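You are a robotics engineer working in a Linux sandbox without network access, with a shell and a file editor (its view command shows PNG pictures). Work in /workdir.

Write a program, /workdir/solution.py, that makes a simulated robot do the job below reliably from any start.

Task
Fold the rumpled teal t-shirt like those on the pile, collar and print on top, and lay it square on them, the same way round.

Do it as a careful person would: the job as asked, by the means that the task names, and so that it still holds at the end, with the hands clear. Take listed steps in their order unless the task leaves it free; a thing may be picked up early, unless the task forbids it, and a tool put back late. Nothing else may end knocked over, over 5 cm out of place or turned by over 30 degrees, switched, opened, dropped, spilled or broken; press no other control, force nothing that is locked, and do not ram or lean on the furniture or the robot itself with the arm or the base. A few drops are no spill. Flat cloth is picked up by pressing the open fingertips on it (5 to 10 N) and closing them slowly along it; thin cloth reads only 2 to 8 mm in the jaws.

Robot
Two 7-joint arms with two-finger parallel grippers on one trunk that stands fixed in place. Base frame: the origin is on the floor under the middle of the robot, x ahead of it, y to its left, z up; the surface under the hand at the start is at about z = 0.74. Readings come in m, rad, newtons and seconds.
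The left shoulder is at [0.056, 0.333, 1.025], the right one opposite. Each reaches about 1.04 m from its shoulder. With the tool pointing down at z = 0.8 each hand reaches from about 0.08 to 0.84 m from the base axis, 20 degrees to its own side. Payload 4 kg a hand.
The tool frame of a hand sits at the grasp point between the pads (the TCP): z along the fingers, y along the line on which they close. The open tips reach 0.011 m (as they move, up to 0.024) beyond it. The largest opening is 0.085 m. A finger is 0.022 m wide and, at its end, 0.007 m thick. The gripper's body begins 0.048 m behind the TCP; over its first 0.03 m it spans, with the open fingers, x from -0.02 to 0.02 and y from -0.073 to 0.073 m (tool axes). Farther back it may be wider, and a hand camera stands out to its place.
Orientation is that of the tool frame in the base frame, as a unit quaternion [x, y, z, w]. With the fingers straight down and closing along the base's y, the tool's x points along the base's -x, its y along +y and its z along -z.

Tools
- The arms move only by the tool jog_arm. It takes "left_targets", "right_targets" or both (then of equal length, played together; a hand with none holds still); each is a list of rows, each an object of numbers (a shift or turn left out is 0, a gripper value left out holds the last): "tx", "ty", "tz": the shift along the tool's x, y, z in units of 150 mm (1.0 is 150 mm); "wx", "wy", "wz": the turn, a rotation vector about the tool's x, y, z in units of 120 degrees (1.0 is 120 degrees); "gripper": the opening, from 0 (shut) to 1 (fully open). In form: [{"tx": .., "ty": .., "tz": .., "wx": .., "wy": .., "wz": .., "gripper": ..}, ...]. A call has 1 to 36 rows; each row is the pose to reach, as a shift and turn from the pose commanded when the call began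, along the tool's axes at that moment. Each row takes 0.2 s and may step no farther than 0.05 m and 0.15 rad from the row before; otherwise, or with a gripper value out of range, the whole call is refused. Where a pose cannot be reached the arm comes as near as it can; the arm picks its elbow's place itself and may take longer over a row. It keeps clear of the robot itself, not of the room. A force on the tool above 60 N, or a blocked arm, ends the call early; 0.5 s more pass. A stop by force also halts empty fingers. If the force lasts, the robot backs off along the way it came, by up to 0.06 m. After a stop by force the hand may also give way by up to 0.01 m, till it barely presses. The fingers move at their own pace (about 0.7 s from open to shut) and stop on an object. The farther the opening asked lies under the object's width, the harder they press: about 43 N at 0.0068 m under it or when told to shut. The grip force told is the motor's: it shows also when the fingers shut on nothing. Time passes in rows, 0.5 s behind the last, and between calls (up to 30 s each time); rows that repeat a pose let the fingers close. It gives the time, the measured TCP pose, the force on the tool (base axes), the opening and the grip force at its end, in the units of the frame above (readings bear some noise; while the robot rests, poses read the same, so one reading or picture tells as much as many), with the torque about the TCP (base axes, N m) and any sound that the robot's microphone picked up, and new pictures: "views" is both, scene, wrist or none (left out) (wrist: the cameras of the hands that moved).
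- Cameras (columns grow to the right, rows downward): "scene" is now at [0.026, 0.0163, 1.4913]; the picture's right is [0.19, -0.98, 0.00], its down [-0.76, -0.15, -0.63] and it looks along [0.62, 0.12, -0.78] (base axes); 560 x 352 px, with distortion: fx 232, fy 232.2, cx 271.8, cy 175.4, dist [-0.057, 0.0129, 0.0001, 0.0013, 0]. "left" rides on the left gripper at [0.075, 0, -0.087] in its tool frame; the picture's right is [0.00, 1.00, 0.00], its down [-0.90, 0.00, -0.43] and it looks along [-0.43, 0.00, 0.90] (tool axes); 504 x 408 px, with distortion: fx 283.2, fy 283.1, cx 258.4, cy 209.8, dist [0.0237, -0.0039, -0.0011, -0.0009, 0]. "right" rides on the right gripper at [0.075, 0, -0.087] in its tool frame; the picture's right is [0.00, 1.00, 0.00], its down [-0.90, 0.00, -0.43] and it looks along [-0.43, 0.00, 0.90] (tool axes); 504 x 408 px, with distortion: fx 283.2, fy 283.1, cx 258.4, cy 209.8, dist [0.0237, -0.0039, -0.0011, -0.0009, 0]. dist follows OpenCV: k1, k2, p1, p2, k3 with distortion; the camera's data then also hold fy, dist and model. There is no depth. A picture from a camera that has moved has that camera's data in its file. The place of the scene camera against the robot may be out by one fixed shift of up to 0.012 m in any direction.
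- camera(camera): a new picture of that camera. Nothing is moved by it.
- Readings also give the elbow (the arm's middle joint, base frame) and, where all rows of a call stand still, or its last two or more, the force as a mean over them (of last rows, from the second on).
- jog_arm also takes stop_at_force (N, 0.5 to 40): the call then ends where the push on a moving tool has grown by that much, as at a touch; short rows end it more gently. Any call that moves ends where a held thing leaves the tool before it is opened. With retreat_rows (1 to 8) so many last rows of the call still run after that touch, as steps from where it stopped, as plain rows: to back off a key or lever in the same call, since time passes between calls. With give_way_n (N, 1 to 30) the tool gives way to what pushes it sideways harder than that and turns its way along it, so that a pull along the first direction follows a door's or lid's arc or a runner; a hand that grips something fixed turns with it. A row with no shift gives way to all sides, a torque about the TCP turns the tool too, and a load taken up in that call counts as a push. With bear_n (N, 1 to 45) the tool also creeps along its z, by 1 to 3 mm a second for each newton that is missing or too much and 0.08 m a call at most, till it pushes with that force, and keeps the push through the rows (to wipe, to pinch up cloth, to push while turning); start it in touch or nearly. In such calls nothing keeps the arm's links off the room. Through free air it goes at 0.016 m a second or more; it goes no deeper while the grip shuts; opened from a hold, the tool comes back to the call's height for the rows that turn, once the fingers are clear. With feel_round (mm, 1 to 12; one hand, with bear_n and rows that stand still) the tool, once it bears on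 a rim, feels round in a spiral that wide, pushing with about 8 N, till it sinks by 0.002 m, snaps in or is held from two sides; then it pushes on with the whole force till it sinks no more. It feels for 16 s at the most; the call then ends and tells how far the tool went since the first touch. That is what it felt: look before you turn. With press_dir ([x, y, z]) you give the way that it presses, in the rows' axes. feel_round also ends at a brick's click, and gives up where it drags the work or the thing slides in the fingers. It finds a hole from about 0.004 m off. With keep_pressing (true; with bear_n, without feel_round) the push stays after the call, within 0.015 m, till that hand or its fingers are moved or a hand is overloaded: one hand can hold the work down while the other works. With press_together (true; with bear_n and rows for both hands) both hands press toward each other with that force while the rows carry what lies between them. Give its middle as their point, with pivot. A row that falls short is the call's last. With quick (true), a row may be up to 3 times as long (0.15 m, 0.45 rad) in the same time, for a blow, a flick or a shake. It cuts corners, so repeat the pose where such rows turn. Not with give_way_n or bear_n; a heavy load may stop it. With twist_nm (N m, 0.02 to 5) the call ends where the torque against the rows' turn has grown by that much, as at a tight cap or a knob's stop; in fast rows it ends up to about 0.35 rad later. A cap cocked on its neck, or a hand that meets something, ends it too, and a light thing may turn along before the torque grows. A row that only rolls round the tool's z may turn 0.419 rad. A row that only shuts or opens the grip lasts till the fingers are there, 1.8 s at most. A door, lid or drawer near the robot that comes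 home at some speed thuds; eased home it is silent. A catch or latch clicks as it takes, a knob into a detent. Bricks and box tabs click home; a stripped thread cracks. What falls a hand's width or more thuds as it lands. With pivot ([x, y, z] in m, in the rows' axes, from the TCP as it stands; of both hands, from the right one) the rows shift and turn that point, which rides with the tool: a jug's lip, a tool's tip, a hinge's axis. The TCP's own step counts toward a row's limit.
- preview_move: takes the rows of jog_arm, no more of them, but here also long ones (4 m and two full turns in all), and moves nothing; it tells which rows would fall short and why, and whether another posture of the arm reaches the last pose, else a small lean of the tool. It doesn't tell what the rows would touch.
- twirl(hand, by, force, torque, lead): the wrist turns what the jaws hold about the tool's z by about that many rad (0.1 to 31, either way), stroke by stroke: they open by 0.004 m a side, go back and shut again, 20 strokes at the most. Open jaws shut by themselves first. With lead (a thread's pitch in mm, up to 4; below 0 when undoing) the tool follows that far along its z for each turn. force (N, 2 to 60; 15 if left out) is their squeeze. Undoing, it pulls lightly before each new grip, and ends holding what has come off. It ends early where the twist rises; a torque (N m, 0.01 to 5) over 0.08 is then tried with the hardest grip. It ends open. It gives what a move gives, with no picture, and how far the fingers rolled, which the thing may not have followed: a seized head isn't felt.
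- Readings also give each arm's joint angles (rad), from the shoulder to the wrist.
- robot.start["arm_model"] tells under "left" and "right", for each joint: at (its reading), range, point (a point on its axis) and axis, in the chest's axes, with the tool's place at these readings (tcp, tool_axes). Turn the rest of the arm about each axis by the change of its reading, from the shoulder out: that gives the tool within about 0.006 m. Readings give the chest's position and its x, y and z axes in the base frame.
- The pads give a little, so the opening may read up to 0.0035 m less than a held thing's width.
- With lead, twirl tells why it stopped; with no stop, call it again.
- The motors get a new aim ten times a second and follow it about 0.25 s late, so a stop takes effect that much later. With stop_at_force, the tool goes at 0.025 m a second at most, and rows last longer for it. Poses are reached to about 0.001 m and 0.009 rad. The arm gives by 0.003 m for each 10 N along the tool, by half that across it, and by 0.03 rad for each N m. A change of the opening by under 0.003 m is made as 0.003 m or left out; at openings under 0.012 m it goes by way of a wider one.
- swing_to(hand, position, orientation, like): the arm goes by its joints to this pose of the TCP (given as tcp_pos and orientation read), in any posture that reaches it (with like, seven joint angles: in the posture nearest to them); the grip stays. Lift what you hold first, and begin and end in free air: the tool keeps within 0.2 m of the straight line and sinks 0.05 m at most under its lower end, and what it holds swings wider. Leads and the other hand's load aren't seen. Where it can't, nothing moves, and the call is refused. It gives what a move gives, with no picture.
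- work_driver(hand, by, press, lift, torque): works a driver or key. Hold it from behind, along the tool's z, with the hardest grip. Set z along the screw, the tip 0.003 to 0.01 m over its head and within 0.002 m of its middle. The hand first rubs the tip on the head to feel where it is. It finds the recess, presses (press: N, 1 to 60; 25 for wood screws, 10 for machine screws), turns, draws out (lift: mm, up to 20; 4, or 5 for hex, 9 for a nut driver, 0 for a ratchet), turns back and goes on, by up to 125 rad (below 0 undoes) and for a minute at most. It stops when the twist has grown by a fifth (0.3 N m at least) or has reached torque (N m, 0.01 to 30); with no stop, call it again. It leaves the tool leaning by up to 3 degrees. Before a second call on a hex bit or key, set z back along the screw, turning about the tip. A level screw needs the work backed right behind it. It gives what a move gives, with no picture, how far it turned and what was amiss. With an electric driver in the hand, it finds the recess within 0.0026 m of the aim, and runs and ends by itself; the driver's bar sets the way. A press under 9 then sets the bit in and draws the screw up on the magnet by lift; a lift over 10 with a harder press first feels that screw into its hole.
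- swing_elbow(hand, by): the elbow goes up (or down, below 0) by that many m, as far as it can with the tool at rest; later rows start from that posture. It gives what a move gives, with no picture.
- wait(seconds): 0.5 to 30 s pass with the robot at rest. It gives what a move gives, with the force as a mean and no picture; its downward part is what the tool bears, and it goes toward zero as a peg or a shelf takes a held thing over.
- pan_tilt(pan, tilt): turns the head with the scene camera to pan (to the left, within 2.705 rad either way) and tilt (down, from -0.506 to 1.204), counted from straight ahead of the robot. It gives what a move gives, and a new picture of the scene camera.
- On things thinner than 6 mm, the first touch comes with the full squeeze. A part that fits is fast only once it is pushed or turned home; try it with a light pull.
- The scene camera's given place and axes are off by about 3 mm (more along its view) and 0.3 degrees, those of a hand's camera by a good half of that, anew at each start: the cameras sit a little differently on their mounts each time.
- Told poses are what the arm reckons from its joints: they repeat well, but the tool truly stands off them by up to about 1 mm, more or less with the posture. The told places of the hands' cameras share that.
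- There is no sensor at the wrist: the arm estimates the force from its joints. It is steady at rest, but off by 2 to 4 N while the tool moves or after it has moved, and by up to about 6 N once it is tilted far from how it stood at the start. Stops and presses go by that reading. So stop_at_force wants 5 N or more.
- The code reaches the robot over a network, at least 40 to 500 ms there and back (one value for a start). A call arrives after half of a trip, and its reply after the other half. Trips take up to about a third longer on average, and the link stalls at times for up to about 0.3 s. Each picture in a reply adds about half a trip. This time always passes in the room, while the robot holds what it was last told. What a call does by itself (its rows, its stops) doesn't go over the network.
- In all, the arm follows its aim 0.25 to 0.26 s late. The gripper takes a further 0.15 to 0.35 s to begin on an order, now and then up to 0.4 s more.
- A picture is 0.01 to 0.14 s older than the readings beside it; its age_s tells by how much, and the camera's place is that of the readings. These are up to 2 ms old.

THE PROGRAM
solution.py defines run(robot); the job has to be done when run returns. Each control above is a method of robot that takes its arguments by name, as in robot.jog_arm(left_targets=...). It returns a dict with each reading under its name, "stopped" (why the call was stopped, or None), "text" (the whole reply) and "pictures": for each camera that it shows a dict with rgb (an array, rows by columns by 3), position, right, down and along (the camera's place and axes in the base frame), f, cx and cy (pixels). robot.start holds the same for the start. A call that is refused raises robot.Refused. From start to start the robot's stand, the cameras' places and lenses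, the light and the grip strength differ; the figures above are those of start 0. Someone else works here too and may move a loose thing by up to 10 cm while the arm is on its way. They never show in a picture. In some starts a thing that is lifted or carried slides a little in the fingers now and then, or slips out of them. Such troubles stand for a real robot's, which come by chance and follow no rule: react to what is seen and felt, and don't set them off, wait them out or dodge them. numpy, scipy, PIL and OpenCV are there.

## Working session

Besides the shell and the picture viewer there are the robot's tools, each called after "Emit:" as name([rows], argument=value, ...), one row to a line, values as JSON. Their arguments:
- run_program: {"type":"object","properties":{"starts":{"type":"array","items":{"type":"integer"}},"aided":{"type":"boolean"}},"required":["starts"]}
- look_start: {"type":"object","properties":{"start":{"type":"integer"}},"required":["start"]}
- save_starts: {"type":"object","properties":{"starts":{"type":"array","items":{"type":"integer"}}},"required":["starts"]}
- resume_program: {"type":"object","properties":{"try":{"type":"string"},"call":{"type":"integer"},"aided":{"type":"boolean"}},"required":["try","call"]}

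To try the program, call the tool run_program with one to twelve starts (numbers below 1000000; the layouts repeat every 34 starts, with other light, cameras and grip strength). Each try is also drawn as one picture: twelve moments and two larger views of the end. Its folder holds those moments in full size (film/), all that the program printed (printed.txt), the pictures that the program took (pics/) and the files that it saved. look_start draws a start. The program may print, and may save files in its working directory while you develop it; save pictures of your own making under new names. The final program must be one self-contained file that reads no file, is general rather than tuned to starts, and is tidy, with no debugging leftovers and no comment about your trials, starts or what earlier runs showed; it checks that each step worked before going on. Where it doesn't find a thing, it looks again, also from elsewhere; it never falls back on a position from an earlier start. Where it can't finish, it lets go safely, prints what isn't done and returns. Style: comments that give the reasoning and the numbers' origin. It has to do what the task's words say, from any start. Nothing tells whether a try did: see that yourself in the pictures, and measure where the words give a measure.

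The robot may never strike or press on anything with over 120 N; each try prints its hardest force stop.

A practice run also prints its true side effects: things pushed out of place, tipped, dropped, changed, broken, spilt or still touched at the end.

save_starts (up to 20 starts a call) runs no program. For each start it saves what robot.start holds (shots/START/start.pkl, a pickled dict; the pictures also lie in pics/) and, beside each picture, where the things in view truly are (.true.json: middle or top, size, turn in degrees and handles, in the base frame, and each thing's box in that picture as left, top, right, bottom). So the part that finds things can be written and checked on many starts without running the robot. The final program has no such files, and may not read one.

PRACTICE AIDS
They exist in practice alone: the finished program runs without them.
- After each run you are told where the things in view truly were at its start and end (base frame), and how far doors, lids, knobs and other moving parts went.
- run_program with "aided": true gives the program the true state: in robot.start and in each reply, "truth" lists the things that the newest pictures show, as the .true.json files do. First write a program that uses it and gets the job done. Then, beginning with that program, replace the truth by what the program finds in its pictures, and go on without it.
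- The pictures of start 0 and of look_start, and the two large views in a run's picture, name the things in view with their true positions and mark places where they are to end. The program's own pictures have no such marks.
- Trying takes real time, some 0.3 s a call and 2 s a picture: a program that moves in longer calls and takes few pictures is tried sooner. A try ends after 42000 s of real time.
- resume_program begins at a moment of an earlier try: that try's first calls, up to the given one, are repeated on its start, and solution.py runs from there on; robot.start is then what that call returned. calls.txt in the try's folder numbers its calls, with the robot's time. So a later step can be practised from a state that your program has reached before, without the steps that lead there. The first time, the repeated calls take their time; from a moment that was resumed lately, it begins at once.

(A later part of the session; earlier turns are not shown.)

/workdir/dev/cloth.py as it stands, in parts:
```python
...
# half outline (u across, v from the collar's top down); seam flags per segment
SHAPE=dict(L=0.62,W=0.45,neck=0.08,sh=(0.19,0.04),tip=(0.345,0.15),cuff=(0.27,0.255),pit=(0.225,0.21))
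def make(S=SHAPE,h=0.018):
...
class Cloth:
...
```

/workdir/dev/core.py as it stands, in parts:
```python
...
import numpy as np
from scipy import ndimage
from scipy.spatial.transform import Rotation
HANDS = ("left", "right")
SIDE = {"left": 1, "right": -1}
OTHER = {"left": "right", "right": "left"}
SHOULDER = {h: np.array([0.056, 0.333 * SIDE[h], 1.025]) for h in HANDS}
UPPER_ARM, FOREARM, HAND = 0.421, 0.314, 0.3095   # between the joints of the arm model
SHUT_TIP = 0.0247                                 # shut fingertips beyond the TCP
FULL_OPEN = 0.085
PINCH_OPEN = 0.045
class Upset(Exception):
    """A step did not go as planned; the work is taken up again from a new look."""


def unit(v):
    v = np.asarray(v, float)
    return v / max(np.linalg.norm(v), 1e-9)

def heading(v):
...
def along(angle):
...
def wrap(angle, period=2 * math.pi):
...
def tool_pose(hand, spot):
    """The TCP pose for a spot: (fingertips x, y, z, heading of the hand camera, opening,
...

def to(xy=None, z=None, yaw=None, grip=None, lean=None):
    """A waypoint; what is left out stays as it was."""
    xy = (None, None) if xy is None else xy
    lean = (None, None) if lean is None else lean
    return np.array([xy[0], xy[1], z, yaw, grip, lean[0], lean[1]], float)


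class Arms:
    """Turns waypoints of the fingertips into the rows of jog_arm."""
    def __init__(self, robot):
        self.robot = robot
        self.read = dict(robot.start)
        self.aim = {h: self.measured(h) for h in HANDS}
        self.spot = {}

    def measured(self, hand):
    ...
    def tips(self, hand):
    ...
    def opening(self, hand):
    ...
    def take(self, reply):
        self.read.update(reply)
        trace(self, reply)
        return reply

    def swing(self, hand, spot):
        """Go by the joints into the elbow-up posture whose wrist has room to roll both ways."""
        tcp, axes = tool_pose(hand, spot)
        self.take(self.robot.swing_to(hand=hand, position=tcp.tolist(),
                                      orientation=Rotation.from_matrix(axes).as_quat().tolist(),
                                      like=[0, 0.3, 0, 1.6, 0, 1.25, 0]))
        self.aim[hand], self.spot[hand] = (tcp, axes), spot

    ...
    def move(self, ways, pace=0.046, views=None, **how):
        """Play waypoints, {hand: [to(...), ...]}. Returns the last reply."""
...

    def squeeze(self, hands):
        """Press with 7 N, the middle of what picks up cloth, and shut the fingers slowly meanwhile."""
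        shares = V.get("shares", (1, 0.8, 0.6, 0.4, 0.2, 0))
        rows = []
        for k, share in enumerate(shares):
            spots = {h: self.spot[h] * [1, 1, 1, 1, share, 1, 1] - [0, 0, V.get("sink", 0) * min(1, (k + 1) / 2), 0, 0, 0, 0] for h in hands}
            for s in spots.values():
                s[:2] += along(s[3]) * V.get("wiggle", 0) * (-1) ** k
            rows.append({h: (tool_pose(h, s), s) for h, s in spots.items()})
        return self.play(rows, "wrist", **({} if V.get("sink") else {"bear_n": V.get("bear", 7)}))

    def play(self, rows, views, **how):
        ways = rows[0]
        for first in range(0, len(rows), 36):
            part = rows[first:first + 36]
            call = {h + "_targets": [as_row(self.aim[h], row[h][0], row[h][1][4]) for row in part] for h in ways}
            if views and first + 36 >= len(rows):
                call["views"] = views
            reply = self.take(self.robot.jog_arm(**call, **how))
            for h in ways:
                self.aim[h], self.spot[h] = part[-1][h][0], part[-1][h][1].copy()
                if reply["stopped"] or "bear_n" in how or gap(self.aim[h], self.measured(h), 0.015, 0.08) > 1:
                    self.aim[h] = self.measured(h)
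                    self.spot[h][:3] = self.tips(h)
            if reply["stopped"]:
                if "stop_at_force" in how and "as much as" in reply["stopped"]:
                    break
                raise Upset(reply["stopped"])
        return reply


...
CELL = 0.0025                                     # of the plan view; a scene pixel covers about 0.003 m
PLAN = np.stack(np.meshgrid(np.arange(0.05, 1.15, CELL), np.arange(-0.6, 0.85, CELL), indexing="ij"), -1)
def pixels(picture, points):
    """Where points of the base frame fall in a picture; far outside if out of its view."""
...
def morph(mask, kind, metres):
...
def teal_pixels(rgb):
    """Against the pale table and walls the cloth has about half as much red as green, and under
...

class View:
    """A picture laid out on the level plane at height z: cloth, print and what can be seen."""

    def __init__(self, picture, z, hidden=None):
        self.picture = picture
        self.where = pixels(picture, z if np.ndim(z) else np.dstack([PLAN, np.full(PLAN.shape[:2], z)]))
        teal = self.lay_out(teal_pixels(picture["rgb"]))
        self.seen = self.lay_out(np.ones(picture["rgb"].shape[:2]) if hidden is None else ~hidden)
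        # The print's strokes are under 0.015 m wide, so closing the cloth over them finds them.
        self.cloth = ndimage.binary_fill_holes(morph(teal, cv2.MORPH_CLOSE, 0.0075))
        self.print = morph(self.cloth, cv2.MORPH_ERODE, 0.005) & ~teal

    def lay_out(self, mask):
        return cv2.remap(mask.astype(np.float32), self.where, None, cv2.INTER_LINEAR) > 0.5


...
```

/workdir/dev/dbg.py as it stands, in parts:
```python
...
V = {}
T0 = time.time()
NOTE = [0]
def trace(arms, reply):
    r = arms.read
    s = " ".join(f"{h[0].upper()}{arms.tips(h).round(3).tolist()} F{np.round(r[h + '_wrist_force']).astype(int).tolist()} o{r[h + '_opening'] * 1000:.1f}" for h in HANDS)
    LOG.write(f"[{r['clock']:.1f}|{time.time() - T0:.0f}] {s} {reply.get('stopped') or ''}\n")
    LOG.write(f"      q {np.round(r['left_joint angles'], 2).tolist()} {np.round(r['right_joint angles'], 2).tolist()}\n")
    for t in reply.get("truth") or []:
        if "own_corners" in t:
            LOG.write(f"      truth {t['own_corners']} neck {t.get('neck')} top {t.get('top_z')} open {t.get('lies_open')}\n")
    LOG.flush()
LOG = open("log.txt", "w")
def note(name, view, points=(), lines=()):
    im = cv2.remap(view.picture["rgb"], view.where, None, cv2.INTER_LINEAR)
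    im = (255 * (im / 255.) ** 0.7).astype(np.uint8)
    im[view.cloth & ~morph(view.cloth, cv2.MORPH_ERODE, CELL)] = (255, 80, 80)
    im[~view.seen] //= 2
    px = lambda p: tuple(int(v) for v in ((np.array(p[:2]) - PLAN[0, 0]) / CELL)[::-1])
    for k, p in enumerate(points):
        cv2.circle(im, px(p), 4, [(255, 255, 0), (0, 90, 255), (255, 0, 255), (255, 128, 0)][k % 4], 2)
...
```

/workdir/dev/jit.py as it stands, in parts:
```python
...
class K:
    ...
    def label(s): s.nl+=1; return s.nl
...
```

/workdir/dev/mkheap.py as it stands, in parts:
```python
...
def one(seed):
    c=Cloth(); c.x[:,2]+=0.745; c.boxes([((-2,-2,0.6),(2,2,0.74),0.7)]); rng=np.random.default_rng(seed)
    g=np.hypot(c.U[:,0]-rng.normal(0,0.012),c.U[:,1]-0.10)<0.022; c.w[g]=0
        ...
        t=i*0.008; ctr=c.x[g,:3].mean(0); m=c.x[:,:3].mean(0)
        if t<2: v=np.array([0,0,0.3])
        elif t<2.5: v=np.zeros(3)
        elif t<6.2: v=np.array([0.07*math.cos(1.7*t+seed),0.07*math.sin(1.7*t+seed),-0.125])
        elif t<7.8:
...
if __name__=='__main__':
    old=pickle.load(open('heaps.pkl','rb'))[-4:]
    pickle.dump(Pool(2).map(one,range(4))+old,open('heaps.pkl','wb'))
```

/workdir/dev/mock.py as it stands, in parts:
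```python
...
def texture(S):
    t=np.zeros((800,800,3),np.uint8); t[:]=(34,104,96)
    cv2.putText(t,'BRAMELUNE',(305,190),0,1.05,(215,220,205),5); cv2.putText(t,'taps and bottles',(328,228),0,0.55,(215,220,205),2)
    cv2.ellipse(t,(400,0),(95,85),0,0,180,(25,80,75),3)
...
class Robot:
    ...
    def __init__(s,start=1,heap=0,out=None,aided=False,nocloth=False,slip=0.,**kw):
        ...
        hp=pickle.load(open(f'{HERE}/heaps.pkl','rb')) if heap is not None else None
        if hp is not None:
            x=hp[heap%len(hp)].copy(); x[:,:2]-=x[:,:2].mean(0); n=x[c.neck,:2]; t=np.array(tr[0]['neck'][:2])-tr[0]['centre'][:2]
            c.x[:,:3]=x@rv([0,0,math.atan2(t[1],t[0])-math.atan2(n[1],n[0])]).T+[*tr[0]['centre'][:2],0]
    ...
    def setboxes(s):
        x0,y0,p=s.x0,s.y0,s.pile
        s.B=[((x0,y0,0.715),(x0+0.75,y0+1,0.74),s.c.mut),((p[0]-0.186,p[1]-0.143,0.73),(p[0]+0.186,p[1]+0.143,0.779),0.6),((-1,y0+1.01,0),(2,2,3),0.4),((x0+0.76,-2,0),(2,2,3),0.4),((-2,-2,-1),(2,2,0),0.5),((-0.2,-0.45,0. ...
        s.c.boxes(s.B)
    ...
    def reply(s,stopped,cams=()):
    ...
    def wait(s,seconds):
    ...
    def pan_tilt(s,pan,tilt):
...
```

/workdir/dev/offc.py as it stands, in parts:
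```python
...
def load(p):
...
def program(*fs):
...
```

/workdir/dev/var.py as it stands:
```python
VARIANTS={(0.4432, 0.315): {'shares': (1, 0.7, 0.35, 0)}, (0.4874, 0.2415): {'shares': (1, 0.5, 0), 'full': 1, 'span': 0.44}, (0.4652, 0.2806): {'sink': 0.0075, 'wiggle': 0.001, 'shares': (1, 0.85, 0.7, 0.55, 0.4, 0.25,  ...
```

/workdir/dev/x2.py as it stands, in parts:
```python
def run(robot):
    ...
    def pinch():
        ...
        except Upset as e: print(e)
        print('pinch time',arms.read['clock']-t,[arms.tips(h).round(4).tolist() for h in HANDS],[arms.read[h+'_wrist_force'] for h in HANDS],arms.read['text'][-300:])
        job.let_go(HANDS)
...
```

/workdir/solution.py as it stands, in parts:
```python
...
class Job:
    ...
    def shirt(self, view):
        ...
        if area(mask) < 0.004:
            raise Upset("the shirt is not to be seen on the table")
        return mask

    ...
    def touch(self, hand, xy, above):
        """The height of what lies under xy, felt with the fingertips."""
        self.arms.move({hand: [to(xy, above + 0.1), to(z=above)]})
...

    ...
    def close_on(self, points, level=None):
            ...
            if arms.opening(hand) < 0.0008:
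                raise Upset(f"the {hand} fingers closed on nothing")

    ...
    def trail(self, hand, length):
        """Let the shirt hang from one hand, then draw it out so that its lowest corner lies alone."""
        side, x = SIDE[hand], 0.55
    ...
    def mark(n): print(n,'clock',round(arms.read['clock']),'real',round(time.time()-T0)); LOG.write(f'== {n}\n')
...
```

View /workdir/dev/t.png

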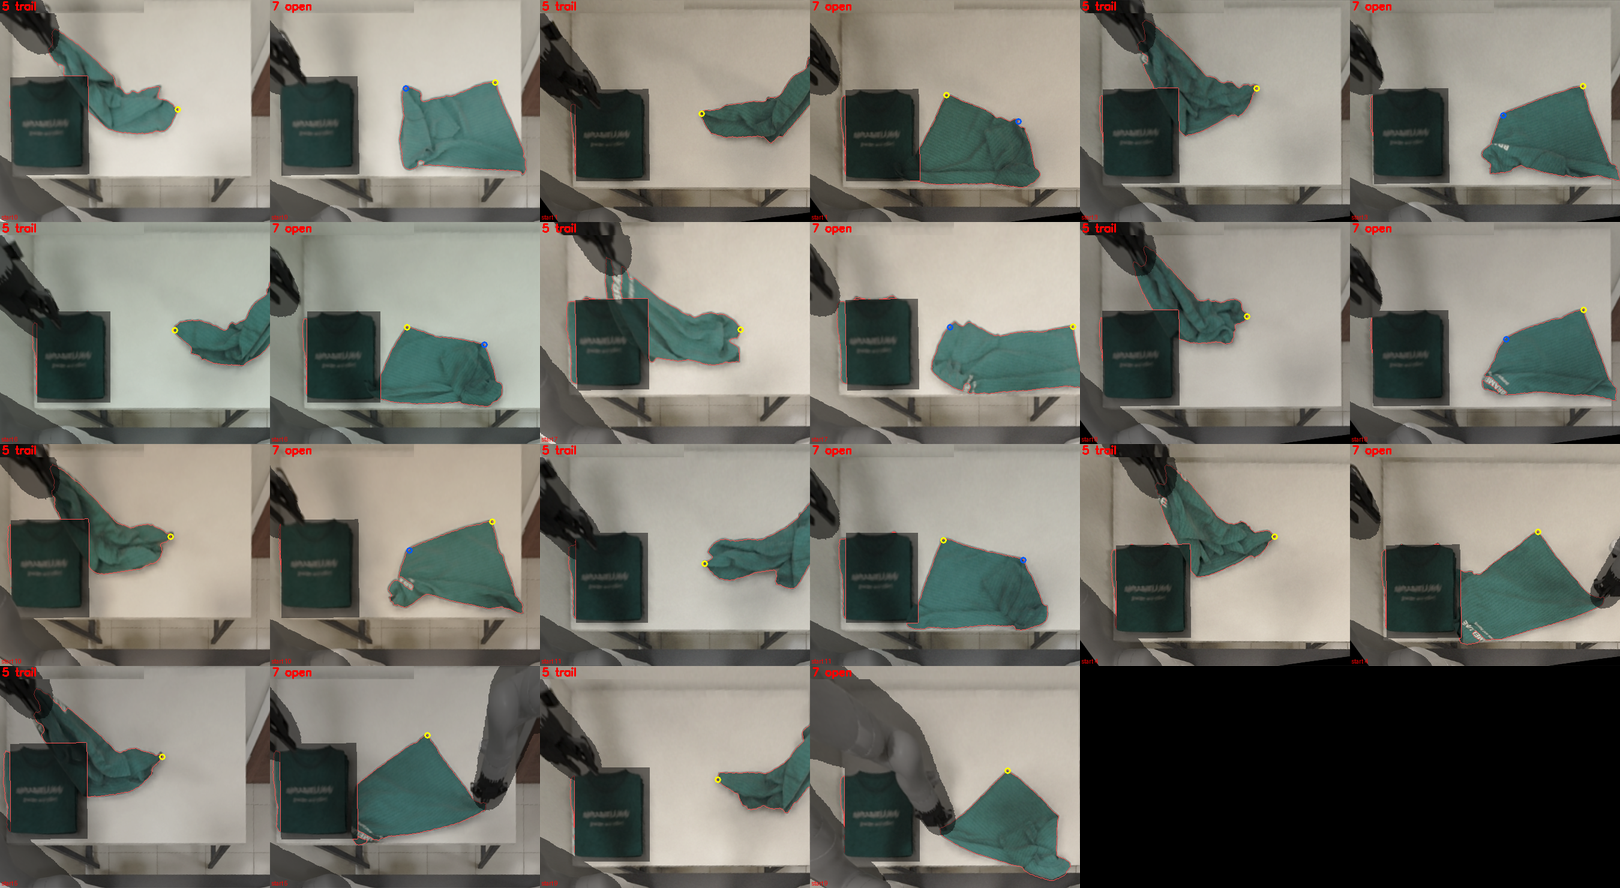

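```bash
cd /workdir/dev; mkdir -p old; cp core.py work.py dbg.py x3.py x2.py var.py old/
python - <<'E'
s=open('core.py').read()
a=s.index('    def squeeze(self, hands):'); b=s.index('    def play(self')
s=s[:a]+'''    def squeeze(self, hands):
        """Press with 8 N, within what picks up cloth, and shut the fingers by 0.005 m a row meanwhile.
        The hands sway by a millimetre, as a row that only shuts would halt between the steps."""
        steps = round(max(self.spot[h][4] for h in hands) / V.get("step", 0.0055))
        rows = []
        for k, share in enumerate([1, 1, *np.linspace(1, 0, steps + 1), 0]):
            spots = {h: self.spot[h] * [1, 1, 1, 1, share, 1, 1] for h in hands}
            for spot in spots.values():
                spot[:2] += along(spot[3]) * 0.001 * (k % 2)
            rows.append({h: (tool_pose(h, s), s) for h, s in spots.items()})
        return self.play(rows, "both", bear_n=V.get("bear", 8))

'''+s[b:]
s=s.replace('''    """A step did not go as planned; the work is taken up again from a new look."""
''','''    """A step did not go as planned; the work is taken up again from a new look."""


class Missed(Upset):
    """A pinch came to nothing, with no harm done: it can be tried again."""
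''')
a=s.index('class View:')
s=s[:a]+'''def level(z):
    return np.dstack([PLAN, np.full(PLAN.shape[:2], z)])


def lay_out(picture, image, points):
    """What an image of a picture's size shows at a grid of points."""
    return cv2.remap(image.astype(np.float32), pixels(picture, points), None, cv2.INTER_LINEAR)


class View:
    """Pictures laid out on a grid of points: cloth, print and what can be seen. Each picture comes
    with a mask of the pixels to leave out, and each point is taken from the nearest camera."""

    def __init__(self, points, *shots):
        self.shots, self.points = shots, points
        teal, nearest = None, np.full(points.shape[:2], np.inf)
        for picture, hidden in shots:
            shown = lay_out(picture, teal_pixels(picture["rgb"]), points) > 0.5
            distance = np.linalg.norm(points - picture["position"], axis=-1)
            better = (lay_out(picture, ~hidden, points) > 0.5) & (distance < nearest)
            nearest[better] = distance[better]
            teal = shown if teal is None else np.where(better, shown, teal)
        self.seen = np.isfinite(nearest)
        # The print's strokes are under 0.015 m wide, so closing the cloth over them finds them.
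        self.cloth = ndimage.binary_fill_holes(morph(teal, cv2.MORPH_CLOSE, 0.0075))
        self.print = morph(self.cloth, cv2.MORPH_ERODE, 0.005) & ~teal & self.seen


class Box:
    """A rectangle on the table: its middle, the way its length runs, its length and its width."""

    def __init__(self, middle, angle, length=0., width=0.):
        self.middle, self.angle, self.length, self.width = np.array(middle), angle, length, width
        self.axes = np.array([along(angle), along(angle + math.pi / 2)])

    def point(self, lengthwise, leftward):
        return self.middle + np.array([lengthwise, leftward]) @ self.axes

    def local(self, points):
        return (points - self.middle) @ self.axes.T

    def corners(self):
        return np.array([self.point(a * self.length / 2, b * self.width / 2)
                         for a, b in ((1, 1), (1, -1), (-1, -1), (-1, 1))])

    def mask(self, margin=0.):
        return (np.abs(self.local(PLAN)) < np.array([self.length, self.width]) / 2 + margin).all(-1)


def box_round(mask, angle):
    """The tightest rectangle round a mask whose length runs about along the angle."""
    points = PLAN[mask].astype(np.float32)
    box = Box((0, 0), angle + wrap(math.radians(cv2.minAreaRect(points)[2]) - angle, math.pi / 2))
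    low, high = box.local(points).min(0), box.local(points).max(0)
    return Box(box.point(*(low + high) / 2), box.angle, *(high - low + CELL / 2))


def largest(mask):
    labels, count = ndimage.label(mask)
    if not count:
        return mask
    return labels == 1 + np.argmax(np.bincount(labels.ravel())[1:])


def area(mask):
    return mask.sum() * CELL ** 2


def within(point, radius):
    return np.linalg.norm(PLAN - point, axis=-1) < radius


def solid_points(mask):
    points = PLAN[morph(mask, cv2.MORPH_OPEN, CELL)]
    if len(points) < 20:
        raise Missed("there is no cloth where a corner should be")
    return points


def tip_of(mask, direction):
    """The outermost point of a mask along a direction, and the way its corner points."""
    points = solid_points(mask)
    reach = points @ unit(direction)
    outer = points[reach > reach.max() - 0.004]
    tip = outer[np.argmin(np.linalg.norm(outer - outer.mean(0), axis=1))]
    return tip, unit(tip - points[np.linalg.norm(points - tip, axis=1) < 0.05].mean(0))


def farthest(mask, middle):
    """The point of a mask that is farthest from a middle, and the way to it."""
    points = solid_points(mask)
    tip = points[np.argmax(np.linalg.norm(points - middle, axis=1))]
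    return tip, unit(tip - middle)


def print_middle(view, mask):
    """The middle of the lettering, or None where there is none."""
    marks = view.print & mask
    marks &= largest(morph(marks, cv2.MORPH_DILATE, 0.025))
    return PLAN[marks].mean(0) if area(marks) > 0.0001 else None


def reach_of(mask, frame, stations, side):
    """How far a mask reaches to the left (1) or right (-1) of a frame at stations along it."""
    local = frame.local(PLAN[mask])
    return np.array([(side * local[np.abs(local[:, 0] - s) < 0.004, 1]).max(initial=0) for s in stations])


def edge_of(mask, frame, first, last, side):
    """The straight line through that stretch of the outline, as its distance from the frame's
    middle and its heading, and how far the outline commonly strays from it."""
    stations = np.linspace(first, last, 21)
    reach = reach_of(mask, frame, stations, side)
    slope, offset = stats.theilslopes(reach, stations, method="joint")[:2]
    stray = np.percentile(np.abs(reach - offset - slope * stations), 80)
    return offset, frame.angle + side * math.atan(slope), stray


def table_edge(view, picture, start, axis, sign, stretch):
    """The first long straight step in brightness met on the way out from a point on the table."""
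    grey = np.log(5 + lay_out(picture, picture["rgb"].mean(2), view.points))
    step = np.abs(np.roll(grey, 2, axis) - np.roll(grey, -2, axis))
    bare = morph(view.seen & ~morph(view.cloth, cv2.MORPH_DILATE, 0.01), cv2.MORPH_ERODE, 0.01)
    bare &= np.abs(PLAN[..., 1 - axis] - start[1 - axis]) < stretch
    profile = np.ma.median(np.ma.array(step, mask=~bare), axis=1 - axis).filled(0) * (bare.sum(1 - axis) > 30)
    places = PLAN[:, 0, 0] if axis == 0 else PLAN[0, :, 1]
    profile[(places - start[axis]) * sign < 0.1] = 0
    # The floor is a third darker than the table or more; shadows make steps of a few per cent.
    steps = np.flatnonzero(profile > 0.15)
    if not len(steps):
        raise Upset("the table's edge is not to be seen")
    first = steps[0] if sign > 0 else steps[-1]
    return places[np.argmax(profile * (np.abs(places - places[first]) < 0.015))]


def height_of(first, second, points, lowest):
    """The height of a patterned level surface over the points: that at which two pictures, taken
    from different places, show the same there."""
    def likeness(z):
        grid = np.dstack([points[None], np.full((1, len(points)), z)])
        a, b = (lay_out(p, cv2.GaussianBlur(p["rgb"][..., 0], (0, 0), 1.5), grid)[0] for p in (first, second))
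        return np.corrcoef(a, b)[0, 1]

    heights = lowest + np.arange(0, 0.15, 0.002)
    scores = np.nan_to_num([likeness(z) for z in heights])
    if scores.max() < 0.7:
        raise Upset("the print on the pile is not to be seen")
    return heights[np.argmax(scores)]
'''
s=s.replace('from scipy import ndimage','from scipy import ndimage, stats')
s=s.replace('''def to(xy=None''','''def spot_to_see(hand, point, height, yaw, grip, lean=(0, 0)):
    """The spot, so high above a point, from which the hand's camera shows the point well clear of
    the fingers: 0.17 rad inward of the tool's axis, where the fingers begin at 0.54 rad."""
    spot = to(point[:2], point[2] + height, yaw, grip, lean)
    for _ in range(8):
        tcp, axes = tool_pose(hand, spot)
        camera, ray = tcp + axes @ [0.075, 0, -0.087], axes @ [-math.sin(0.17), 0, math.cos(0.17)]
        spot[:2] += 0.4 * (point - camera - ray * (point[2] - camera[2]) / min(ray[2], -0.5))[:2]
    return spot


def to(xy=None''')
open('core.py','w').write(s)
d=open('dbg.py').read()
d=d.replace('''    im = cv2.remap(view.picture["rgb"], view.where, None, cv2.INTER_LINEAR)
''','''    im, nearest = None, np.full(PLAN.shape[:2], np.inf)
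    for picture, hidden in view.shots:
        shown = lay_out(picture, picture["rgb"], view.points); distance = np.linalg.norm(view.points - picture["position"], axis=-1)
        better = (lay_out(picture, ~hidden, view.points) > 0.5) & (distance < nearest); nearest[better] = distance[better]
        im = shown if im is None else np.where(better[..., None], shown, im)
''').replace("    im[~view.seen] //= 2\n","    im[view.print] = (255, 0, 255)\n    im[~view.seen] //= 2\n")
d=d.replace('''        if "own_corners" in t:''','''        if "yaw" in t and PILE.get(t["foot_top_z"][0]) != t["centre"]:
            PILE[t["foot_top_z"][0]] = t["centre"]; LOG.write(f"      pile {t['centre']} {t['yaw']}\\n")
        if "own_corners" in t:''').replace("open {t.get('lies_open')}","open {t.get('lies_open')} box {t.get('corners')}").replace("NOTE = [0]","NOTE = [0]\nPILE = {}")
d+='''def mark(job, n):
    LOG.write(f"== {n}\\n"); print(n, round(job.arms.read["clock"]), round(time.time() - T0))
    if time.time() - T0 > V.get("limit", 1e9): raise SystemExit
'''
open('dbg.py','w').write(d)
E
cat > work.py <<'E'

# ---------------------------------------------------------------- the job

INSET = 0.02                                      # of a pinch from the cloth's edge: a finger's width
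HANG = 0.71                                       # height at which a shirt, two piles long, hangs free


class Job:
    def __init__(self, robot):
        self.robot, self.arms = robot, Arms(robot)
        self.table = 0.74
        self.pile = None
        self.halved = None

    # ---- looking

    def shot(self, camera):
        """A camera's latest picture, and the pixels in which the robot may hide things."""
        picture = self.arms.pictures[camera]
        hidden = np.zeros(picture["rgb"].shape[:2], np.uint8)
        if camera != "scene":
            tcp, axes = self.arms.measured(camera)
            hidden[int(pixels(picture, tcp + axes @ [0.013, 0, SHUT_TIP + 0.003])[1]):] = 1
            return picture, hidden > 0
        for hand in HANDS:
            tcp, axes = self.arms.measured(hand)
            chain = [SHOULDER[hand], np.array(self.arms.read[hand + "_elbow"]), tcp - axes[:, 2] * HAND,
                     tcp - axes[:, 2] * 0.1, tcp + axes @ [0.07, 0, -0.11], tcp - axes[:, 2] * 0.03]
            for point in np.vstack([np.linspace(a, b, 12) for a, b in zip(chain, chain[1:])]):
                depth = (point - picture["position"]) @ picture["along"]
                if depth > 0.1:
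                    cv2.circle(hidden, tuple(map(int, pixels(picture, point))), int(picture["f"] * 0.07 / depth), 1, -1)
        return picture, hidden > 0

    def view(self, *cameras, above=0.005):
        """The table as the cameras' latest pictures show it, with the pile left out."""
        shots = [self.shot(camera) for camera in cameras]
        view = View(level(self.table + above), *shots)
        covered = np.zeros(PLAN.shape[:2], np.uint8)
        for picture, _ in shots:
            eye, foot = np.array(picture["position"]), self.pile.corners()
            top = eye[:2] + (foot - eye[:2]) * (eye[2] - self.table - above) / max(eye[2] - self.pile_top, 0.05)
            cells = ((np.vstack([foot, top]) - PLAN[0, 0]) / CELL)[:, ::-1].astype(np.int32)
            cv2.fillConvexPoly(covered, cv2.convexHull(cells), 1)
        # The scene camera's place may be out by 0.012 m, which slanting rays make twice as much.
        covered = morph(covered, cv2.MORPH_DILATE, 0.025 if "scene" in cameras else 0.015)
        view.cloth &= ~covered
        view.seen &= ~covered
        return view

    def shirt(self, view):
        mask = largest(morph(view.cloth, cv2.MORPH_OPEN, 0.005))
        if area(mask) < 0.004:
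            raise Upset("the shirt is not to be seen on the table")
        return view.cloth & morph(mask, cv2.MORPH_DILATE, 0.01)

    def check_unmoved(self, before, points):
        """The arms can hide cloth but not add any: new cloth near the points means that it was moved."""
        fresh = self.view("scene").cloth & before.seen & ~morph(before.cloth, cv2.MORPH_DILATE, 0.015)
        fresh &= np.any([within(point, 0.3) for point in points], axis=0)
        LOG.write(f"      fresh {area(fresh):.4f}\n")
        if area(fresh) > V.get("fresh", 0.002):
            raise Missed("the shirt has been moved")

    def park(self, hand):
        return to((0.42, 0.42 * SIDE[hand]), self.table + 0.3, 0, PINCH_OPEN, (0, 0))

    def survey(self):
        """Find the table's free part, its height, and the pile."""
        arms = self.arms
        for hand in HANDS:
            arms.swing(hand, to((0.48, 0.3 * SIDE[hand]), self.table + 0.28, 0, FULL_OPEN, (0, 0)))
        arms.take(self.robot.pan_tilt(pan=0.15, tilt=0.95))
        arms.move({"left": [to((0.7, 0.2), 1.2, grip=PINCH_OPEN)], "right": [self.park("right")]}, views="scene")
        view = View(level(self.table), self.shot("scene"))
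        labels, count = ndimage.label(view.cloth)
        blobs = sorted((labels == k for k in range(1, count + 1)), key=area)[-2:]
        # The pile is the one that fills its rectangle, as far as the arms let it be seen.
        heap, pile = sorted(blobs, key=lambda m: area(m & view.seen) / area(box_round(m, 0).mask(CELL) & view.seen))
        middle, picture = PLAN[heap].mean(0), arms.pictures["scene"]
        self.near = table_edge(view, picture, middle, 0, -1, 0.25)
        self.right = table_edge(view, picture, (self.near + 0.12, middle[1]), 1, -1, 0.1)
        self.table = self.touch("right", (self.near + 0.15, self.right + 0.08), self.table + 0.02)
        self.measure_pile(box_round(pile, 0))
        self.mid = (self.right + self.pile.middle[1] - self.pile.width / 2) / 2
        print("table", np.round([self.table, self.near, self.right], 3), "pile", np.round([self.pile_top, *self.pile.middle, self.pile.angle, self.pile.length, self.pile.width, self.print_to_fold], 3))

    def touch(self, hand, xy, above):
        """The height of what lies under xy, felt with the fingertips."""
        self.arms.move({hand: [to(xy, above + 0.1), to(z=above)]})
        if not self.arms.move({hand: [to(z=above - 0.07)]}, pace=0.005, stop_at_force=5)["stopped"]:
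            raise Upset("felt no table where it should be")
        height = self.arms.tips(hand)[2]
        self.arms.move({hand: [to(z=height + 0.1)]})
        return height

    def look_at_pile(self, rough, leftward=0.):
        spot = spot_to_see("left", np.append(rough.point(-0.03, leftward), self.table), 0.46, 0, 0, (0.12, 0))
        self.arms.move({"left": [spot], "right": [self.park("right")]}, views="both")
        return self.shot("left")

    def measure_pile(self, rough):
        """Look at the pile from two places for its height, and from above for its outline and print."""
        aside, above = (self.look_at_pile(rough, leftward) for leftward in (-0.2, -0.02))
        self.pile_top = height_of(aside[0], above[0], PLAN[rough.mask(-0.07)], self.table)
        # The top shirt's rounded edges are widest some 0.005 m under its top.
        view = View(level(self.pile_top - 0.005), above)
        self.pile = box_round(largest(morph(view.cloth & rough.mask(0.04), cv2.MORPH_OPEN, 0.005)), 0)
        lettering = print_middle(view, self.pile.mask(-0.02))
        note("pile", view, [lettering], [np.vstack([self.pile.corners()] * 2)])
        self.print_to_fold = self.pile.length / 2 + self.pile.local(lettering)[0]

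    # ---- handling

    def close_on(self, points, before):
        """Press the open tips on the cloth at {hand: xy} and close them along it."""
        arms = self.arms
        for hand in points:
            arms.aim[hand] = arms.measured(hand)
        arms.move({h: [to(xy, self.table + 0.045), to(z=self.table + 0.007)] for h, xy in points.items()})
        arms.squeeze(list(points))
        print("  grip", [round(arms.opening(h) * 1000, 1) for h in points], [round(arms.read[h + "_wrist_force"][2]) for h in points])
        for hand in points:
            if not self.holds(hand):
                raise Missed(f"the {hand} fingers closed on nothing")
        self.check_unmoved(before, points.values())

    def holds(self, hand):
        return self.arms.spot[hand][4] < 0.001 < self.arms.opening(hand)

    def take_corner(self, hand, choose, radii=(0.06,), above=0.005):
        """Pinch the corner that choose(view) gives as (tip, the way it points), with a closer look
        for each radius that it is sought in. The other hand stays as it is."""
        for tries_left in (2, 1, 0):
            try:
                before = self.view("scene")
                tip, out = choose(self.view("scene", above=above))
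                for radius in radii:
                    yaw = self.corner_yaw(hand, tip, out)
                    spot = spot_to_see(hand, np.append(tip, self.table), 0.08 + 1.5 * radius, yaw, PINCH_OPEN)
                    self.arms.move({hand: [spot]}, views="both")
                    self.check_unmoved(before, [tip])
                    view = self.view(hand)
                    was = tip
                    tip, way = tip_of(view.cloth & view.seen & within(tip, radius), out)
                    note("corner", view, [was, tip])
                return self.close_on({hand: tip - unit(way + out) * INSET}, before)
            except Missed as missed:
                print("  MISSED", missed)
                if not tries_left:
                    raise
                self.let_go([hand])

    def corner_yaw(self, hand, tip, out):
        """The fingers close across the corner; but where the hand has to lean, across the arm, so
        that both tips still come down on the table."""
        arm = tip - SHOULDER[hand][:2]
        if np.linalg.norm(arm) > 0.7:
            return heading(arm)
        return wrap(heading(out) - 0.2 * SIDE[hand], math.pi) + 0.2 * SIDE[hand]

    def let_go(self, hands, park=True):
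        """Open, wait for the fingers, back off along them, and look from the parking places."""
        ways = {}
        for hand in hands:
            here, back = self.arms.spot[hand][:3], -self.arms.aim[hand][1][:, 2]
            steps = [here + back * distance for distance in (0.002, 0.004, 0.006, 0.008, 0.07)]
            ways[hand] = [to(p[:2], p[2], grip=0.03) for p in steps] + [to(z=steps[-1][2] + 0.07)] + [self.park(hand)] * park
        self.arms.move(ways, views="scene")

    def pair(self, middle, angle, span, z, yaw=None):
        """Waypoints for both hands, `span` apart on a line that heads for the left one."""
        return {h: to(middle + along(angle) * SIDE[h] * span / 2, z, yaw) for h in HANDS}

    def carry(self, *pairs, **how):
        return self.arms.move({h: [pair[h] for pair in pairs] for h in HANDS}, **how)

    def span(self):
        return np.linalg.norm(self.arms.tips("left") - self.arms.tips("right"))

    def stretch(self, middle, angle, z, least, most):
        """Lift by both hands, draw them apart till the cloth is taut, and ease off again."""
        self.carry(self.pair(middle, angle, least, z, 0))
        self.carry(self.pair(middle, angle, most, z), pace=0.005, stop_at_force=5)
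        span = self.span() - 0.022
        self.carry(self.pair(middle, angle, span, z), views="scene")
        print("  span", round(span, 3))
        return span

    # ---- spreading

    def chest(self, view):
        """The tip of the lobe that bears the print, as the collar lies just beyond the lettering."""
        mask = self.shirt(view)
        middle, lettering = PLAN[mask].mean(0), print_middle(view, mask)
        tip = farthest(mask if lettering is None else mask & within(lettering, 0.09), middle)
        note("chest", view, [tip[0], middle] + [lettering] * (lettering is not None))
        return tip

    def trail(self, hand):
        """Let the shirt hang from one hand, then draw it out so that its lowest corner lies alone."""
        side, free = SIDE[hand], OTHER[hand]
        self.arms.move({hand: [to(z=self.arms.spot[hand][2] + 0.15), to((0.55, self.mid - 0.19 * side), self.table + HANG, 0, lean=(0, 0)),
                               to((0.55, self.mid + 0.29 * side), self.table + 0.29)],
                        free: [self.park(free)] * 3}, views="scene")

    def corner_toward(self, direction):
        def choose(view):
            corner = tip_of(self.shirt(view), direction)
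            note("toward", view, [corner[0]])
            return corner
        return choose

    def take_hem(self):
        """From any state to one corner of the hem in each hand."""
        upper = "left" if self.chest(self.view("scene", above=0.025))[0][1] > 0.02 else "right"
        lower = OTHER[upper]
        self.take_corner(upper, self.chest, (0.09, 0.03), above=0.025)
        mark(self, "chest")
        # Hung by its chest, a shirt's lowest point is a corner of the hem.
        self.trail(upper)
        self.take_corner(lower, self.corner_toward((0, SIDE[lower])))
        mark(self, "hem")
        # Hung by chest and corner, its lowest point is the hem's other corner: lay it down so.
        skew = -0.26 * SIDE[lower]
        end = np.array([self.near + 0.08, self.mid - 0.04 * SIDE[lower]])
        other_corner = self.corner_toward(along(skew + 0.45 * SIDE[lower]))
        for tries_left in (2, 1, 0):
            span = self.stretch(end + along(skew) * 0.48, skew + math.pi / 2, self.table + 0.48, 0.44, 0.72)
            self.carry(self.pair(end, skew + math.pi / 2, span, self.table + 0.06), views="scene")
            apart = np.linalg.norm(other_corner(self.view("scene"))[0] - self.arms.tips(lower)[:2])
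            print("  apart", round(apart, 3))
            # The hem is some 1.6 times as wide as the folded shirts.
            if 1.3 < apart / self.pile.width < 1.85 or not tries_left:
                break
            self.let_go([lower])
            self.take_corner(lower, other_corner)
        self.let_go([upper])
        self.take_corner(upper, other_corner)
        mark(self, "both")

    def print_faces_robot(self, x):
        wall = np.dstack([np.full(PLAN.shape[:2], x), PLAN[..., 1], PLAN[..., 0] + 0.4])
        view = View(wall, self.shot("scene"))
        sheet = largest(view.cloth & (np.abs(wall[..., 1] - self.mid) < 0.33) & (wall[..., 2] > self.table + 0.08))
        note(f"hang {area(view.print & sheet):.4f}", view)
        return area(view.print & sheet) > 0.0008

    def spread(self):
        """Hang the shirt by its hem and lay it down, print up, along the table's depth."""
        self.take_hem()
        span = self.stretch(np.array([0.62, self.mid]), math.pi / 2, self.table + HANG, 0.33, 0.52)
        first, last = self.near + 0.68, max(self.near - 0.01, 0.25)
        if self.print_faces_robot(0.62):
            first, last = max(self.near - 0.02, 0.23), self.near + 0.68
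        # Going down no faster than along, the hands keep the cloth that is laid from bunching.
        low = max(0.025, HANG - 0.02 - abs(last - first))
        self.carry(self.pair(np.array([first, self.mid]), math.pi / 2, span, self.table + HANG), views="scene")
        self.carry(self.pair(np.array([last, self.mid]), math.pi / 2, span, self.table + low), views="scene")
        self.let_go(HANDS)
        mark(self, "spread")

    # ---- folding

    def flat_shirt(self, view, angle=None):
        """A Box on the shirt's middle line, level with the print and heading for the collar, as wide
        as the shirt; None unless the body lies spread, print up, with its sides straight."""
        mask = self.shirt(view)
        lettering = print_middle(view, mask)
        if lettering is None:
            return None
        frame = Box(lettering, heading(lettering - PLAN[mask].mean(0)) if angle is None else angle)
        for _ in range(3):
            # The sleeves end 0.1 m under the print.
            (left, one, stray), (right, two, other) = (edge_of(mask, frame, -0.33, -0.13, side) for side in (1, -1))
            frame = Box(frame.point(0, (left - right) / 2), (one + two) / 2, 0, left + right)
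        below = reach_of(mask, Box(frame.middle, frame.angle + math.pi / 2), (-0.18, 0, 0.18), 1).min()
        print("  flat?", np.round([frame.width, one - two, stray, other, frame.local(lettering)[1], below, math.degrees(frame.angle)], 3).tolist())
        note("flat", view, [lettering], [[frame.point(0.2, s * frame.width / 2), frame.point(-0.5, s * frame.width / 2)] for s in (1, -1)])
        spread = 1.42 < frame.width / self.pile.width < 1.85 and abs(one - two) < 0.2 and max(stray, other) < 0.012
        # A hem that is turned back could come into the pinch unless 0.21 m show beyond the fold.
        whole = abs(frame.local(lettering)[1]) < 0.03 and below > self.print_to_fold + 0.21
        return frame if spread and whole else None

    def half_shirt(self, view, angle):
        """A Box in the middle of the cross fold, heading for the collar; None unless that fold is
        straight and as far under the print as it should be."""
        mask = self.shirt(view)
        lettering = print_middle(view, mask)
        if lettering is None:
            return None
        for _ in range(2):
            below, across, stray = edge_of(mask, Box(lettering, angle + math.pi / 2), -0.17, 0.17, 1)
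            angle = across - math.pi / 2
        frame = Box(lettering - along(angle) * below, angle)
        print("  half?", np.round([below, stray, math.degrees(angle), *reach_of(mask, Box(frame.middle, across), (-0.14, -0.07, 0.07, 0.14), -1), *[reach_of(mask, frame, [0.04], s)[0] for s in (1, -1)]], 3).tolist())
        note("half", view, [lettering], [[frame.point(0, 0.25), frame.point(0, -0.25)]])
        return frame if abs(below - self.print_to_fold) < 0.03 and stray < 0.012 else None

    def overlook(self, middle, angle, yaw, grip):
        """Both hand cameras' view of the shirt from 0.5 m up, which is true to about 0.003 m."""
        points = {h: np.append(middle + along(angle) * SIDE[h] * 0.15, self.table) for h in HANDS}
        self.arms.move({h: [spot_to_see(h, points[h], 0.4, yaw, grip)] for h in HANDS}, views="both")
        return self.view(*HANDS)

    def pick_up(self, points):
        """Pinch two points with a fold's ridge running from one to the other. Returns their distance."""
        before = self.view("scene")
        self.arms.move({h: [to(xy, self.table + 0.12, lean=(0, 0))] for h, xy in points.items()}, views="both")
        self.check_unmoved(before, points.values())
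        self.close_on(points, before)
        return np.linalg.norm(points["left"] - points["right"])

    def halve(self, rough):
        """Lift the shirt by the two ends of the cross fold and lay it down again, so that the lower
        half trails under the upper one. It ends with its collar to the left."""
        turned = 1 if math.cos(rough.angle) > 0 else -1
        depth = self.print_to_fold + V.get("deeper", 0.)
        view = self.overlook(rough.point(-depth + 0.05, 0), rough.angle + turned * math.pi / 2, wrap(rough.angle - math.pi / 2), PINCH_OPEN)
        flat = self.flat_shirt(view, rough.angle)
        if flat is None:
            raise Missed("the shirt does not lie as it seemed to")
        middle, yaw = flat.point(-depth, 0), wrap(flat.angle - math.pi / 2)
        for hand in HANDS:
            self.arms.spot[hand][3] = yaw
        span = self.pick_up({h: flat.point(-depth, turned * SIDE[h] * (flat.width / 2 - INSET)) for h in HANDS}) + V.get("pull", 0.012)
        # The hand nearer to the robot has to stay out of the other arm's way.
        goal = Box((max(self.near + 0.24, 0.5), self.mid - 0.19 + 0.06 * turned), math.pi / 2 - 0.17 * turned)
        start, high = goal.point(self.pile.length + 0.07, 0), self.table + self.pile.length + 0.04

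        def hands(place, yaw, z, lean):
            pair = self.pair(place, yaw + (1 + turned) * math.pi / 2, span, z, yaw)
            pair["right"][5:] = -along(yaw - math.pi / 2) * lean
            return pair

        last = goal.angle - math.pi / 2
        self.carry(hands(middle, yaw, self.table + 0.03, 0), hands(middle, yaw, high - 0.03, 0),
                   *[hands(middle + (start - middle) * s, yaw + (last - yaw) * s, high, 0.45 * s) for s in np.linspace(0, 1, 7)[1:]], views="both")
        self.carry(hands(goal.middle, last, self.table + 0.02, 0.3), pace=0.035, views="both")
        self.let_go(HANDS)
        self.halved = goal.angle
        mark(self, "halved")

    def lay_on_pile(self, rough):
        """Hang the halved shirt by its right side fold. Laid leftward onto the pile, its lower end
        becomes the left flap; on the way back the body covers it and the right flap trails under."""
        arms, pile = self.arms, self.pile
        view = self.overlook(rough.point(pile.length / 2, -0.03), rough.angle, rough.angle, V.get("open", 0.06))
        half = self.half_shirt(view, rough.angle)
        if half is None:
            raise Missed("the shirt does not lie as it seemed to")
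        line = -pile.width / 2 + V.get("narrow", 0.004)
        top = reach_of(self.shirt(view), Box(half.middle, half.angle + math.pi / 2), [line], -1)[0]
        ends = {"left": min(top, pile.length - 0.025) - V.get("inset", 0.035), "right": V.get("inset2", 0.022)}
        for hand in HANDS:
            arms.spot[hand][3] = half.angle
        note("ends", view, [half.point(e, line) for e in ends.values()])
        span = self.pick_up({h: half.point(e, line) for h, e in ends.items()}) + V.get("pull2", 0.008)
        self.halved = None
        self.fly(half.point(sum(ends.values()) / 2, line), half.angle, span, sum(ends.values()) / 2)

    def fly(self, middle, angle, span, above_fold):
        arms, pile = self.arms, self.pile
        lengthwise = above_fold - pile.length / 2 + V.get("forward", 0.)

        def hands(place, angle, z, left=(0, 0), right=0., twist=0.):
            pair = self.pair(place, angle, span, z, angle)
            pair["left"][5:] = left
            pair["right"][3] += twist
            pair["right"][5:] = along(angle + twist + math.pi / 2) * right
            return pair

        def over(leftward, height, *leans):
            return hands(pile.point(lengthwise, leftward), pile.angle, self.pile_top + height, *leans)

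        high, aloft = V.get("high", 0.52), np.array([0.56, self.mid + 0.03])
        line = 1.5 * pile.width + V.get("line", -0.015)
        turn_at = pile.width / 2 - V.get("short", 0.015)
        self.carry(hands(middle, angle, self.table + 0.03), hands(aloft, angle, self.pile_top + high), views="both")
        print("  held", [round(arms.opening(h) * 1000, 1) for h in HANDS])
        wall = np.dstack([np.full(PLAN.shape[:2], aloft[0]), PLAN[..., 1], PLAN[..., 0] + 0.4]); note("side", View(wall, self.shot("scene")))
        self.carry(*[hands(aloft, angle + (pile.angle - angle) * s, self.pile_top + high, (0.6 * s, 0), 0.9 * s) for s in np.linspace(0, 1, 7)[1:]],
                   over(line - high, high, (0.6, 0), 1.45, -0.25), pace=V.get("pace", 0.04), views="both")
        err = lambda p: [round(float(np.linalg.norm(arms.tips(h) - p[h][:3])), 3) for h in HANDS]
        print("  high", err(over(line - high, high)))
        arms.take(self.robot.wait(seconds=1))
        self.carry(over(turn_at, line - turn_at, (0.25, 0.45), 1.45, -0.25), over(turn_at, line - pile.width / 2, (0.25, 0.45), 1.45, -0.25), pace=V.get("pace2", 0.028), views="both")
        print("  turn", err(over(turn_at, line - pile.width / 2)))
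        lean = V.get("lean", 0.5)
        self.carry(over(-pile.width / 2 + V.get("end", 0.01), V.get("drop", 0.022), (0, lean), lean), pace=V.get("pace2", 0.028), views="both")
        print("  end", err(over(-pile.width / 2 + V.get("end", 0.01), V.get("drop", 0.022))))
        self.let_go(HANDS, park=False)
        arms.move({"left": [to(z=self.table + 0.35, lean=(0, 0))], "right": [to((0.4, self.mid - 0.05), self.table + 0.25)]})
        mark(self, "stacked")

    def judge(self):
        view = View(level(self.pile_top + 0.01), self.look_at_pile(self.pile))
        mask = largest(view.cloth & view.seen & self.pile.mask(0.2))
        local, lettering = self.pile.local(PLAN[mask]), print_middle(view, mask)
        note("end", view, [], [np.vstack([self.pile.corners()] * 2)])
        half = np.array([self.pile.length, self.pile.width]) / 2
        print("over far,left", (local.max(0) - half).round(3), "near,right", (-local.min(0) - half).round(3), "print", None if lettering is None else self.pile.local(lettering).round(3))
        return True

    def put_down(self):
        """Lay whatever is held on the table, drawn out, and let go of it."""
        held = sorted((h for h in HANDS if self.holds(h)), key=self.arms.opening)
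        if held and self.arms.spot[held[-1]][2] > self.table + 0.1:
            hand, self.halved = held[-1], None
            self.let_go([OTHER[hand]])
            self.trail(hand)
            self.arms.move({hand: [to((self.near + 0.15, self.mid + 0.2 * SIDE[hand]), self.table + 0.05)]})
        self.let_go(HANDS)

    def next_step(self):
        """Look how the shirt lies and take it one step further. Returns whether it is on the pile."""
        self.arms.move({h: [self.park(h)] for h in HANDS}, views="scene")
        view = self.view("scene")
        half = None if self.halved is None else self.half_shirt(view, self.halved)
        flat = None if half else self.flat_shirt(view)
        if half:
            self.lay_on_pile(half)
            return self.judge()
        if flat:
            self.halve(flat)
        else:
            self.halved = None
            self.spread()
        return False
E
cat > x3.py <<'E'
def run(robot):
    import traceback
    V.update(VARIANTS[min(VARIANTS,key=lambda k:np.linalg.norm(np.array(k)-robot.start['left_tcp_pos'][:2]))]); print(V)
    job=Job(robot); job.survey()
    if V.get('mock'):
        c=robot.c; chest=job.chest
        job.chest=lambda view: (lambda n:(n,unit(n-c.x[:,:2].mean(0))))(c.x[c.near(0,0.085,1),:2].astype(float))
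    try:
        for k in range(7):
            try:
                if time.time()-T0>V.get('nonew',2500) and not (job.halved or job.flat_shirt(job.view('scene'))): break
                if job.next_step(): break
            except Upset as e:
                print('UPSET',round(job.arms.read['clock']),repr(e)[:140],[f.name for f in traceback.extract_tb(e.__traceback__)][2:])
                job.put_down()
    except SystemExit: print('limit')
E
python - <<'E'
s=open('core.py').read()
s=s.replace('''        self.read = dict(robot.start)
''','''        self.read, self.pictures = dict(robot.start), {}
''').replace('''        self.read.update(reply)
''','''        self.read.update(reply)
        self.pictures.update(reply.get("pictures") or {})
''')
open('core.py','w').write(s)
s=open('cloth.py').read()
s=s.replace("SHAPE=dict(L=0.62,W=0.45,neck=0.08,sh=(0.19,0.04),tip=(0.345,0.15),cuff=(0.27,0.255),pit=(0.225,0.21))","SHAPE=dict(L=0.68,W=0.45,neck=0.07,sh=(0.225,0.065),tip=(0.35,0.15),cuff=(0.27,0.285),pit=(0.225,0.27))")
open('cloth.py','w').write(s)
s=open('mock.py').read()
s=s.replace("(305,190)","(305,200)").replace("(328,228)","(328,236)").replace("p[0]-0.186","p[0]-0.177").replace("p[0]+0.186","p[0]+0.177").replace("p[1]-0.143","p[1]-0.14").replace("p[1]+0.143","p[1]+0.14")
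s=s.replace("        if hp is not None:\n","        if hp is not None and len(hp[0])==c.n:\n")
open('mock.py','w').write(s)
s=open('mkheap.py').read()
s=s.replace("old=pickle.load(open('heaps.pkl','rb'))[-4:]","old=[]").replace("c=Cloth()","c=Cloth(bend=0.02)").replace("if t<2: v=np.array([0,0,0.3])","if t<2: v=np.array([0,0,0.33])").replace("-0.125])","-0.14])")
open('mkheap.py','w').write(s)
E
time python mkheap.py
cat > /tmp/t1.py <<'E'
import sys; sys.path.insert(0,'/workdir/dev')
from offc import *
g=program(); globals().update(g)
for s in range(12):
    fs=sorted(glob.glob(f'/workdir/runs/009_start{s}/pics/*_left.json'))[1:3]; a,b=[load(f[:-5]) for f in fs]
    tr=json.load(open(f'/workdir/shots/{s}/pics/000_scene.true.json'))['things']; c=np.array(tr[1]['centre'][:2])
    rough=Box(c+[0.02,0.02],0,0.37,0.3)
    pts=PLAN[rough.mask(-0.07)]; pts=pts[pts[:,0]>c[0]-0.04]
    z=height_of(a,b,pts,0.74)
    v=View(level(z-0.005),(b,np.zeros(b['rgb'].shape[:2],bool))); P=box_round(largest(morph(v.cloth&rough.mask(0.04),cv2.MORPH_OPEN,0.005)),0); l=print_middle(v,P.mask(-0.02))
    print(s,round(z,3),(P.middle-c).round(3),round(math.degrees(P.angle),1),tr[1]['yaw'],round(P.length,3),round(P.width,3),P.local(l).round(3))
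E
python /tmp/t1.py
```

```text
0 0.774 [-0.001  0.002] 1.3 -89.0 0.362 0.283 [-0.022  0.005]
1 0.776 [0.001 0.005] 0.0 -89.0 0.361 0.284 [-0.02   0.004]
2 0.772 [0.001 0.005] 0.0 -89.0 0.364 0.284 [-0.017  0.003]
3 0.774 [0.    0.005] 1.4 -89.0 0.368 0.284 [-0.02   0.009]
4 0.772 [-0.002  0.   ] 1.0 -89.0 0.364 0.285 [-0.018  0.005]
5 0.774 [-0.001  0.005] 0.6 -89.0 0.362 0.282 [-0.021  0.002]
6 0.772 [-0.  0.] 0.0 -89.0 0.361 0.284 [-0.019  0.006]
7 0.774 [0.001 0.004] 0.0 -89.0 0.361 0.281 [-0.018  0.003]
8 0.772 [0.003 0.008] 0.0 -89.0 0.364 0.284 [-0.022  0.005]
9 0.774 [-0.002  0.006] 0.5 -89.0 0.368 0.282 [-0.017  0.004]
10 0.772 [0.007 0.001] 0.0 -89.0 0.361 0.286 [-0.023  0.003]
11 0.776 [0.003 0.007] 0.0 -89.0 0.364 0.281 [-0.02   0.006]
real	0m37.027s
user	1m8.133s
sys	0m0.098s
```

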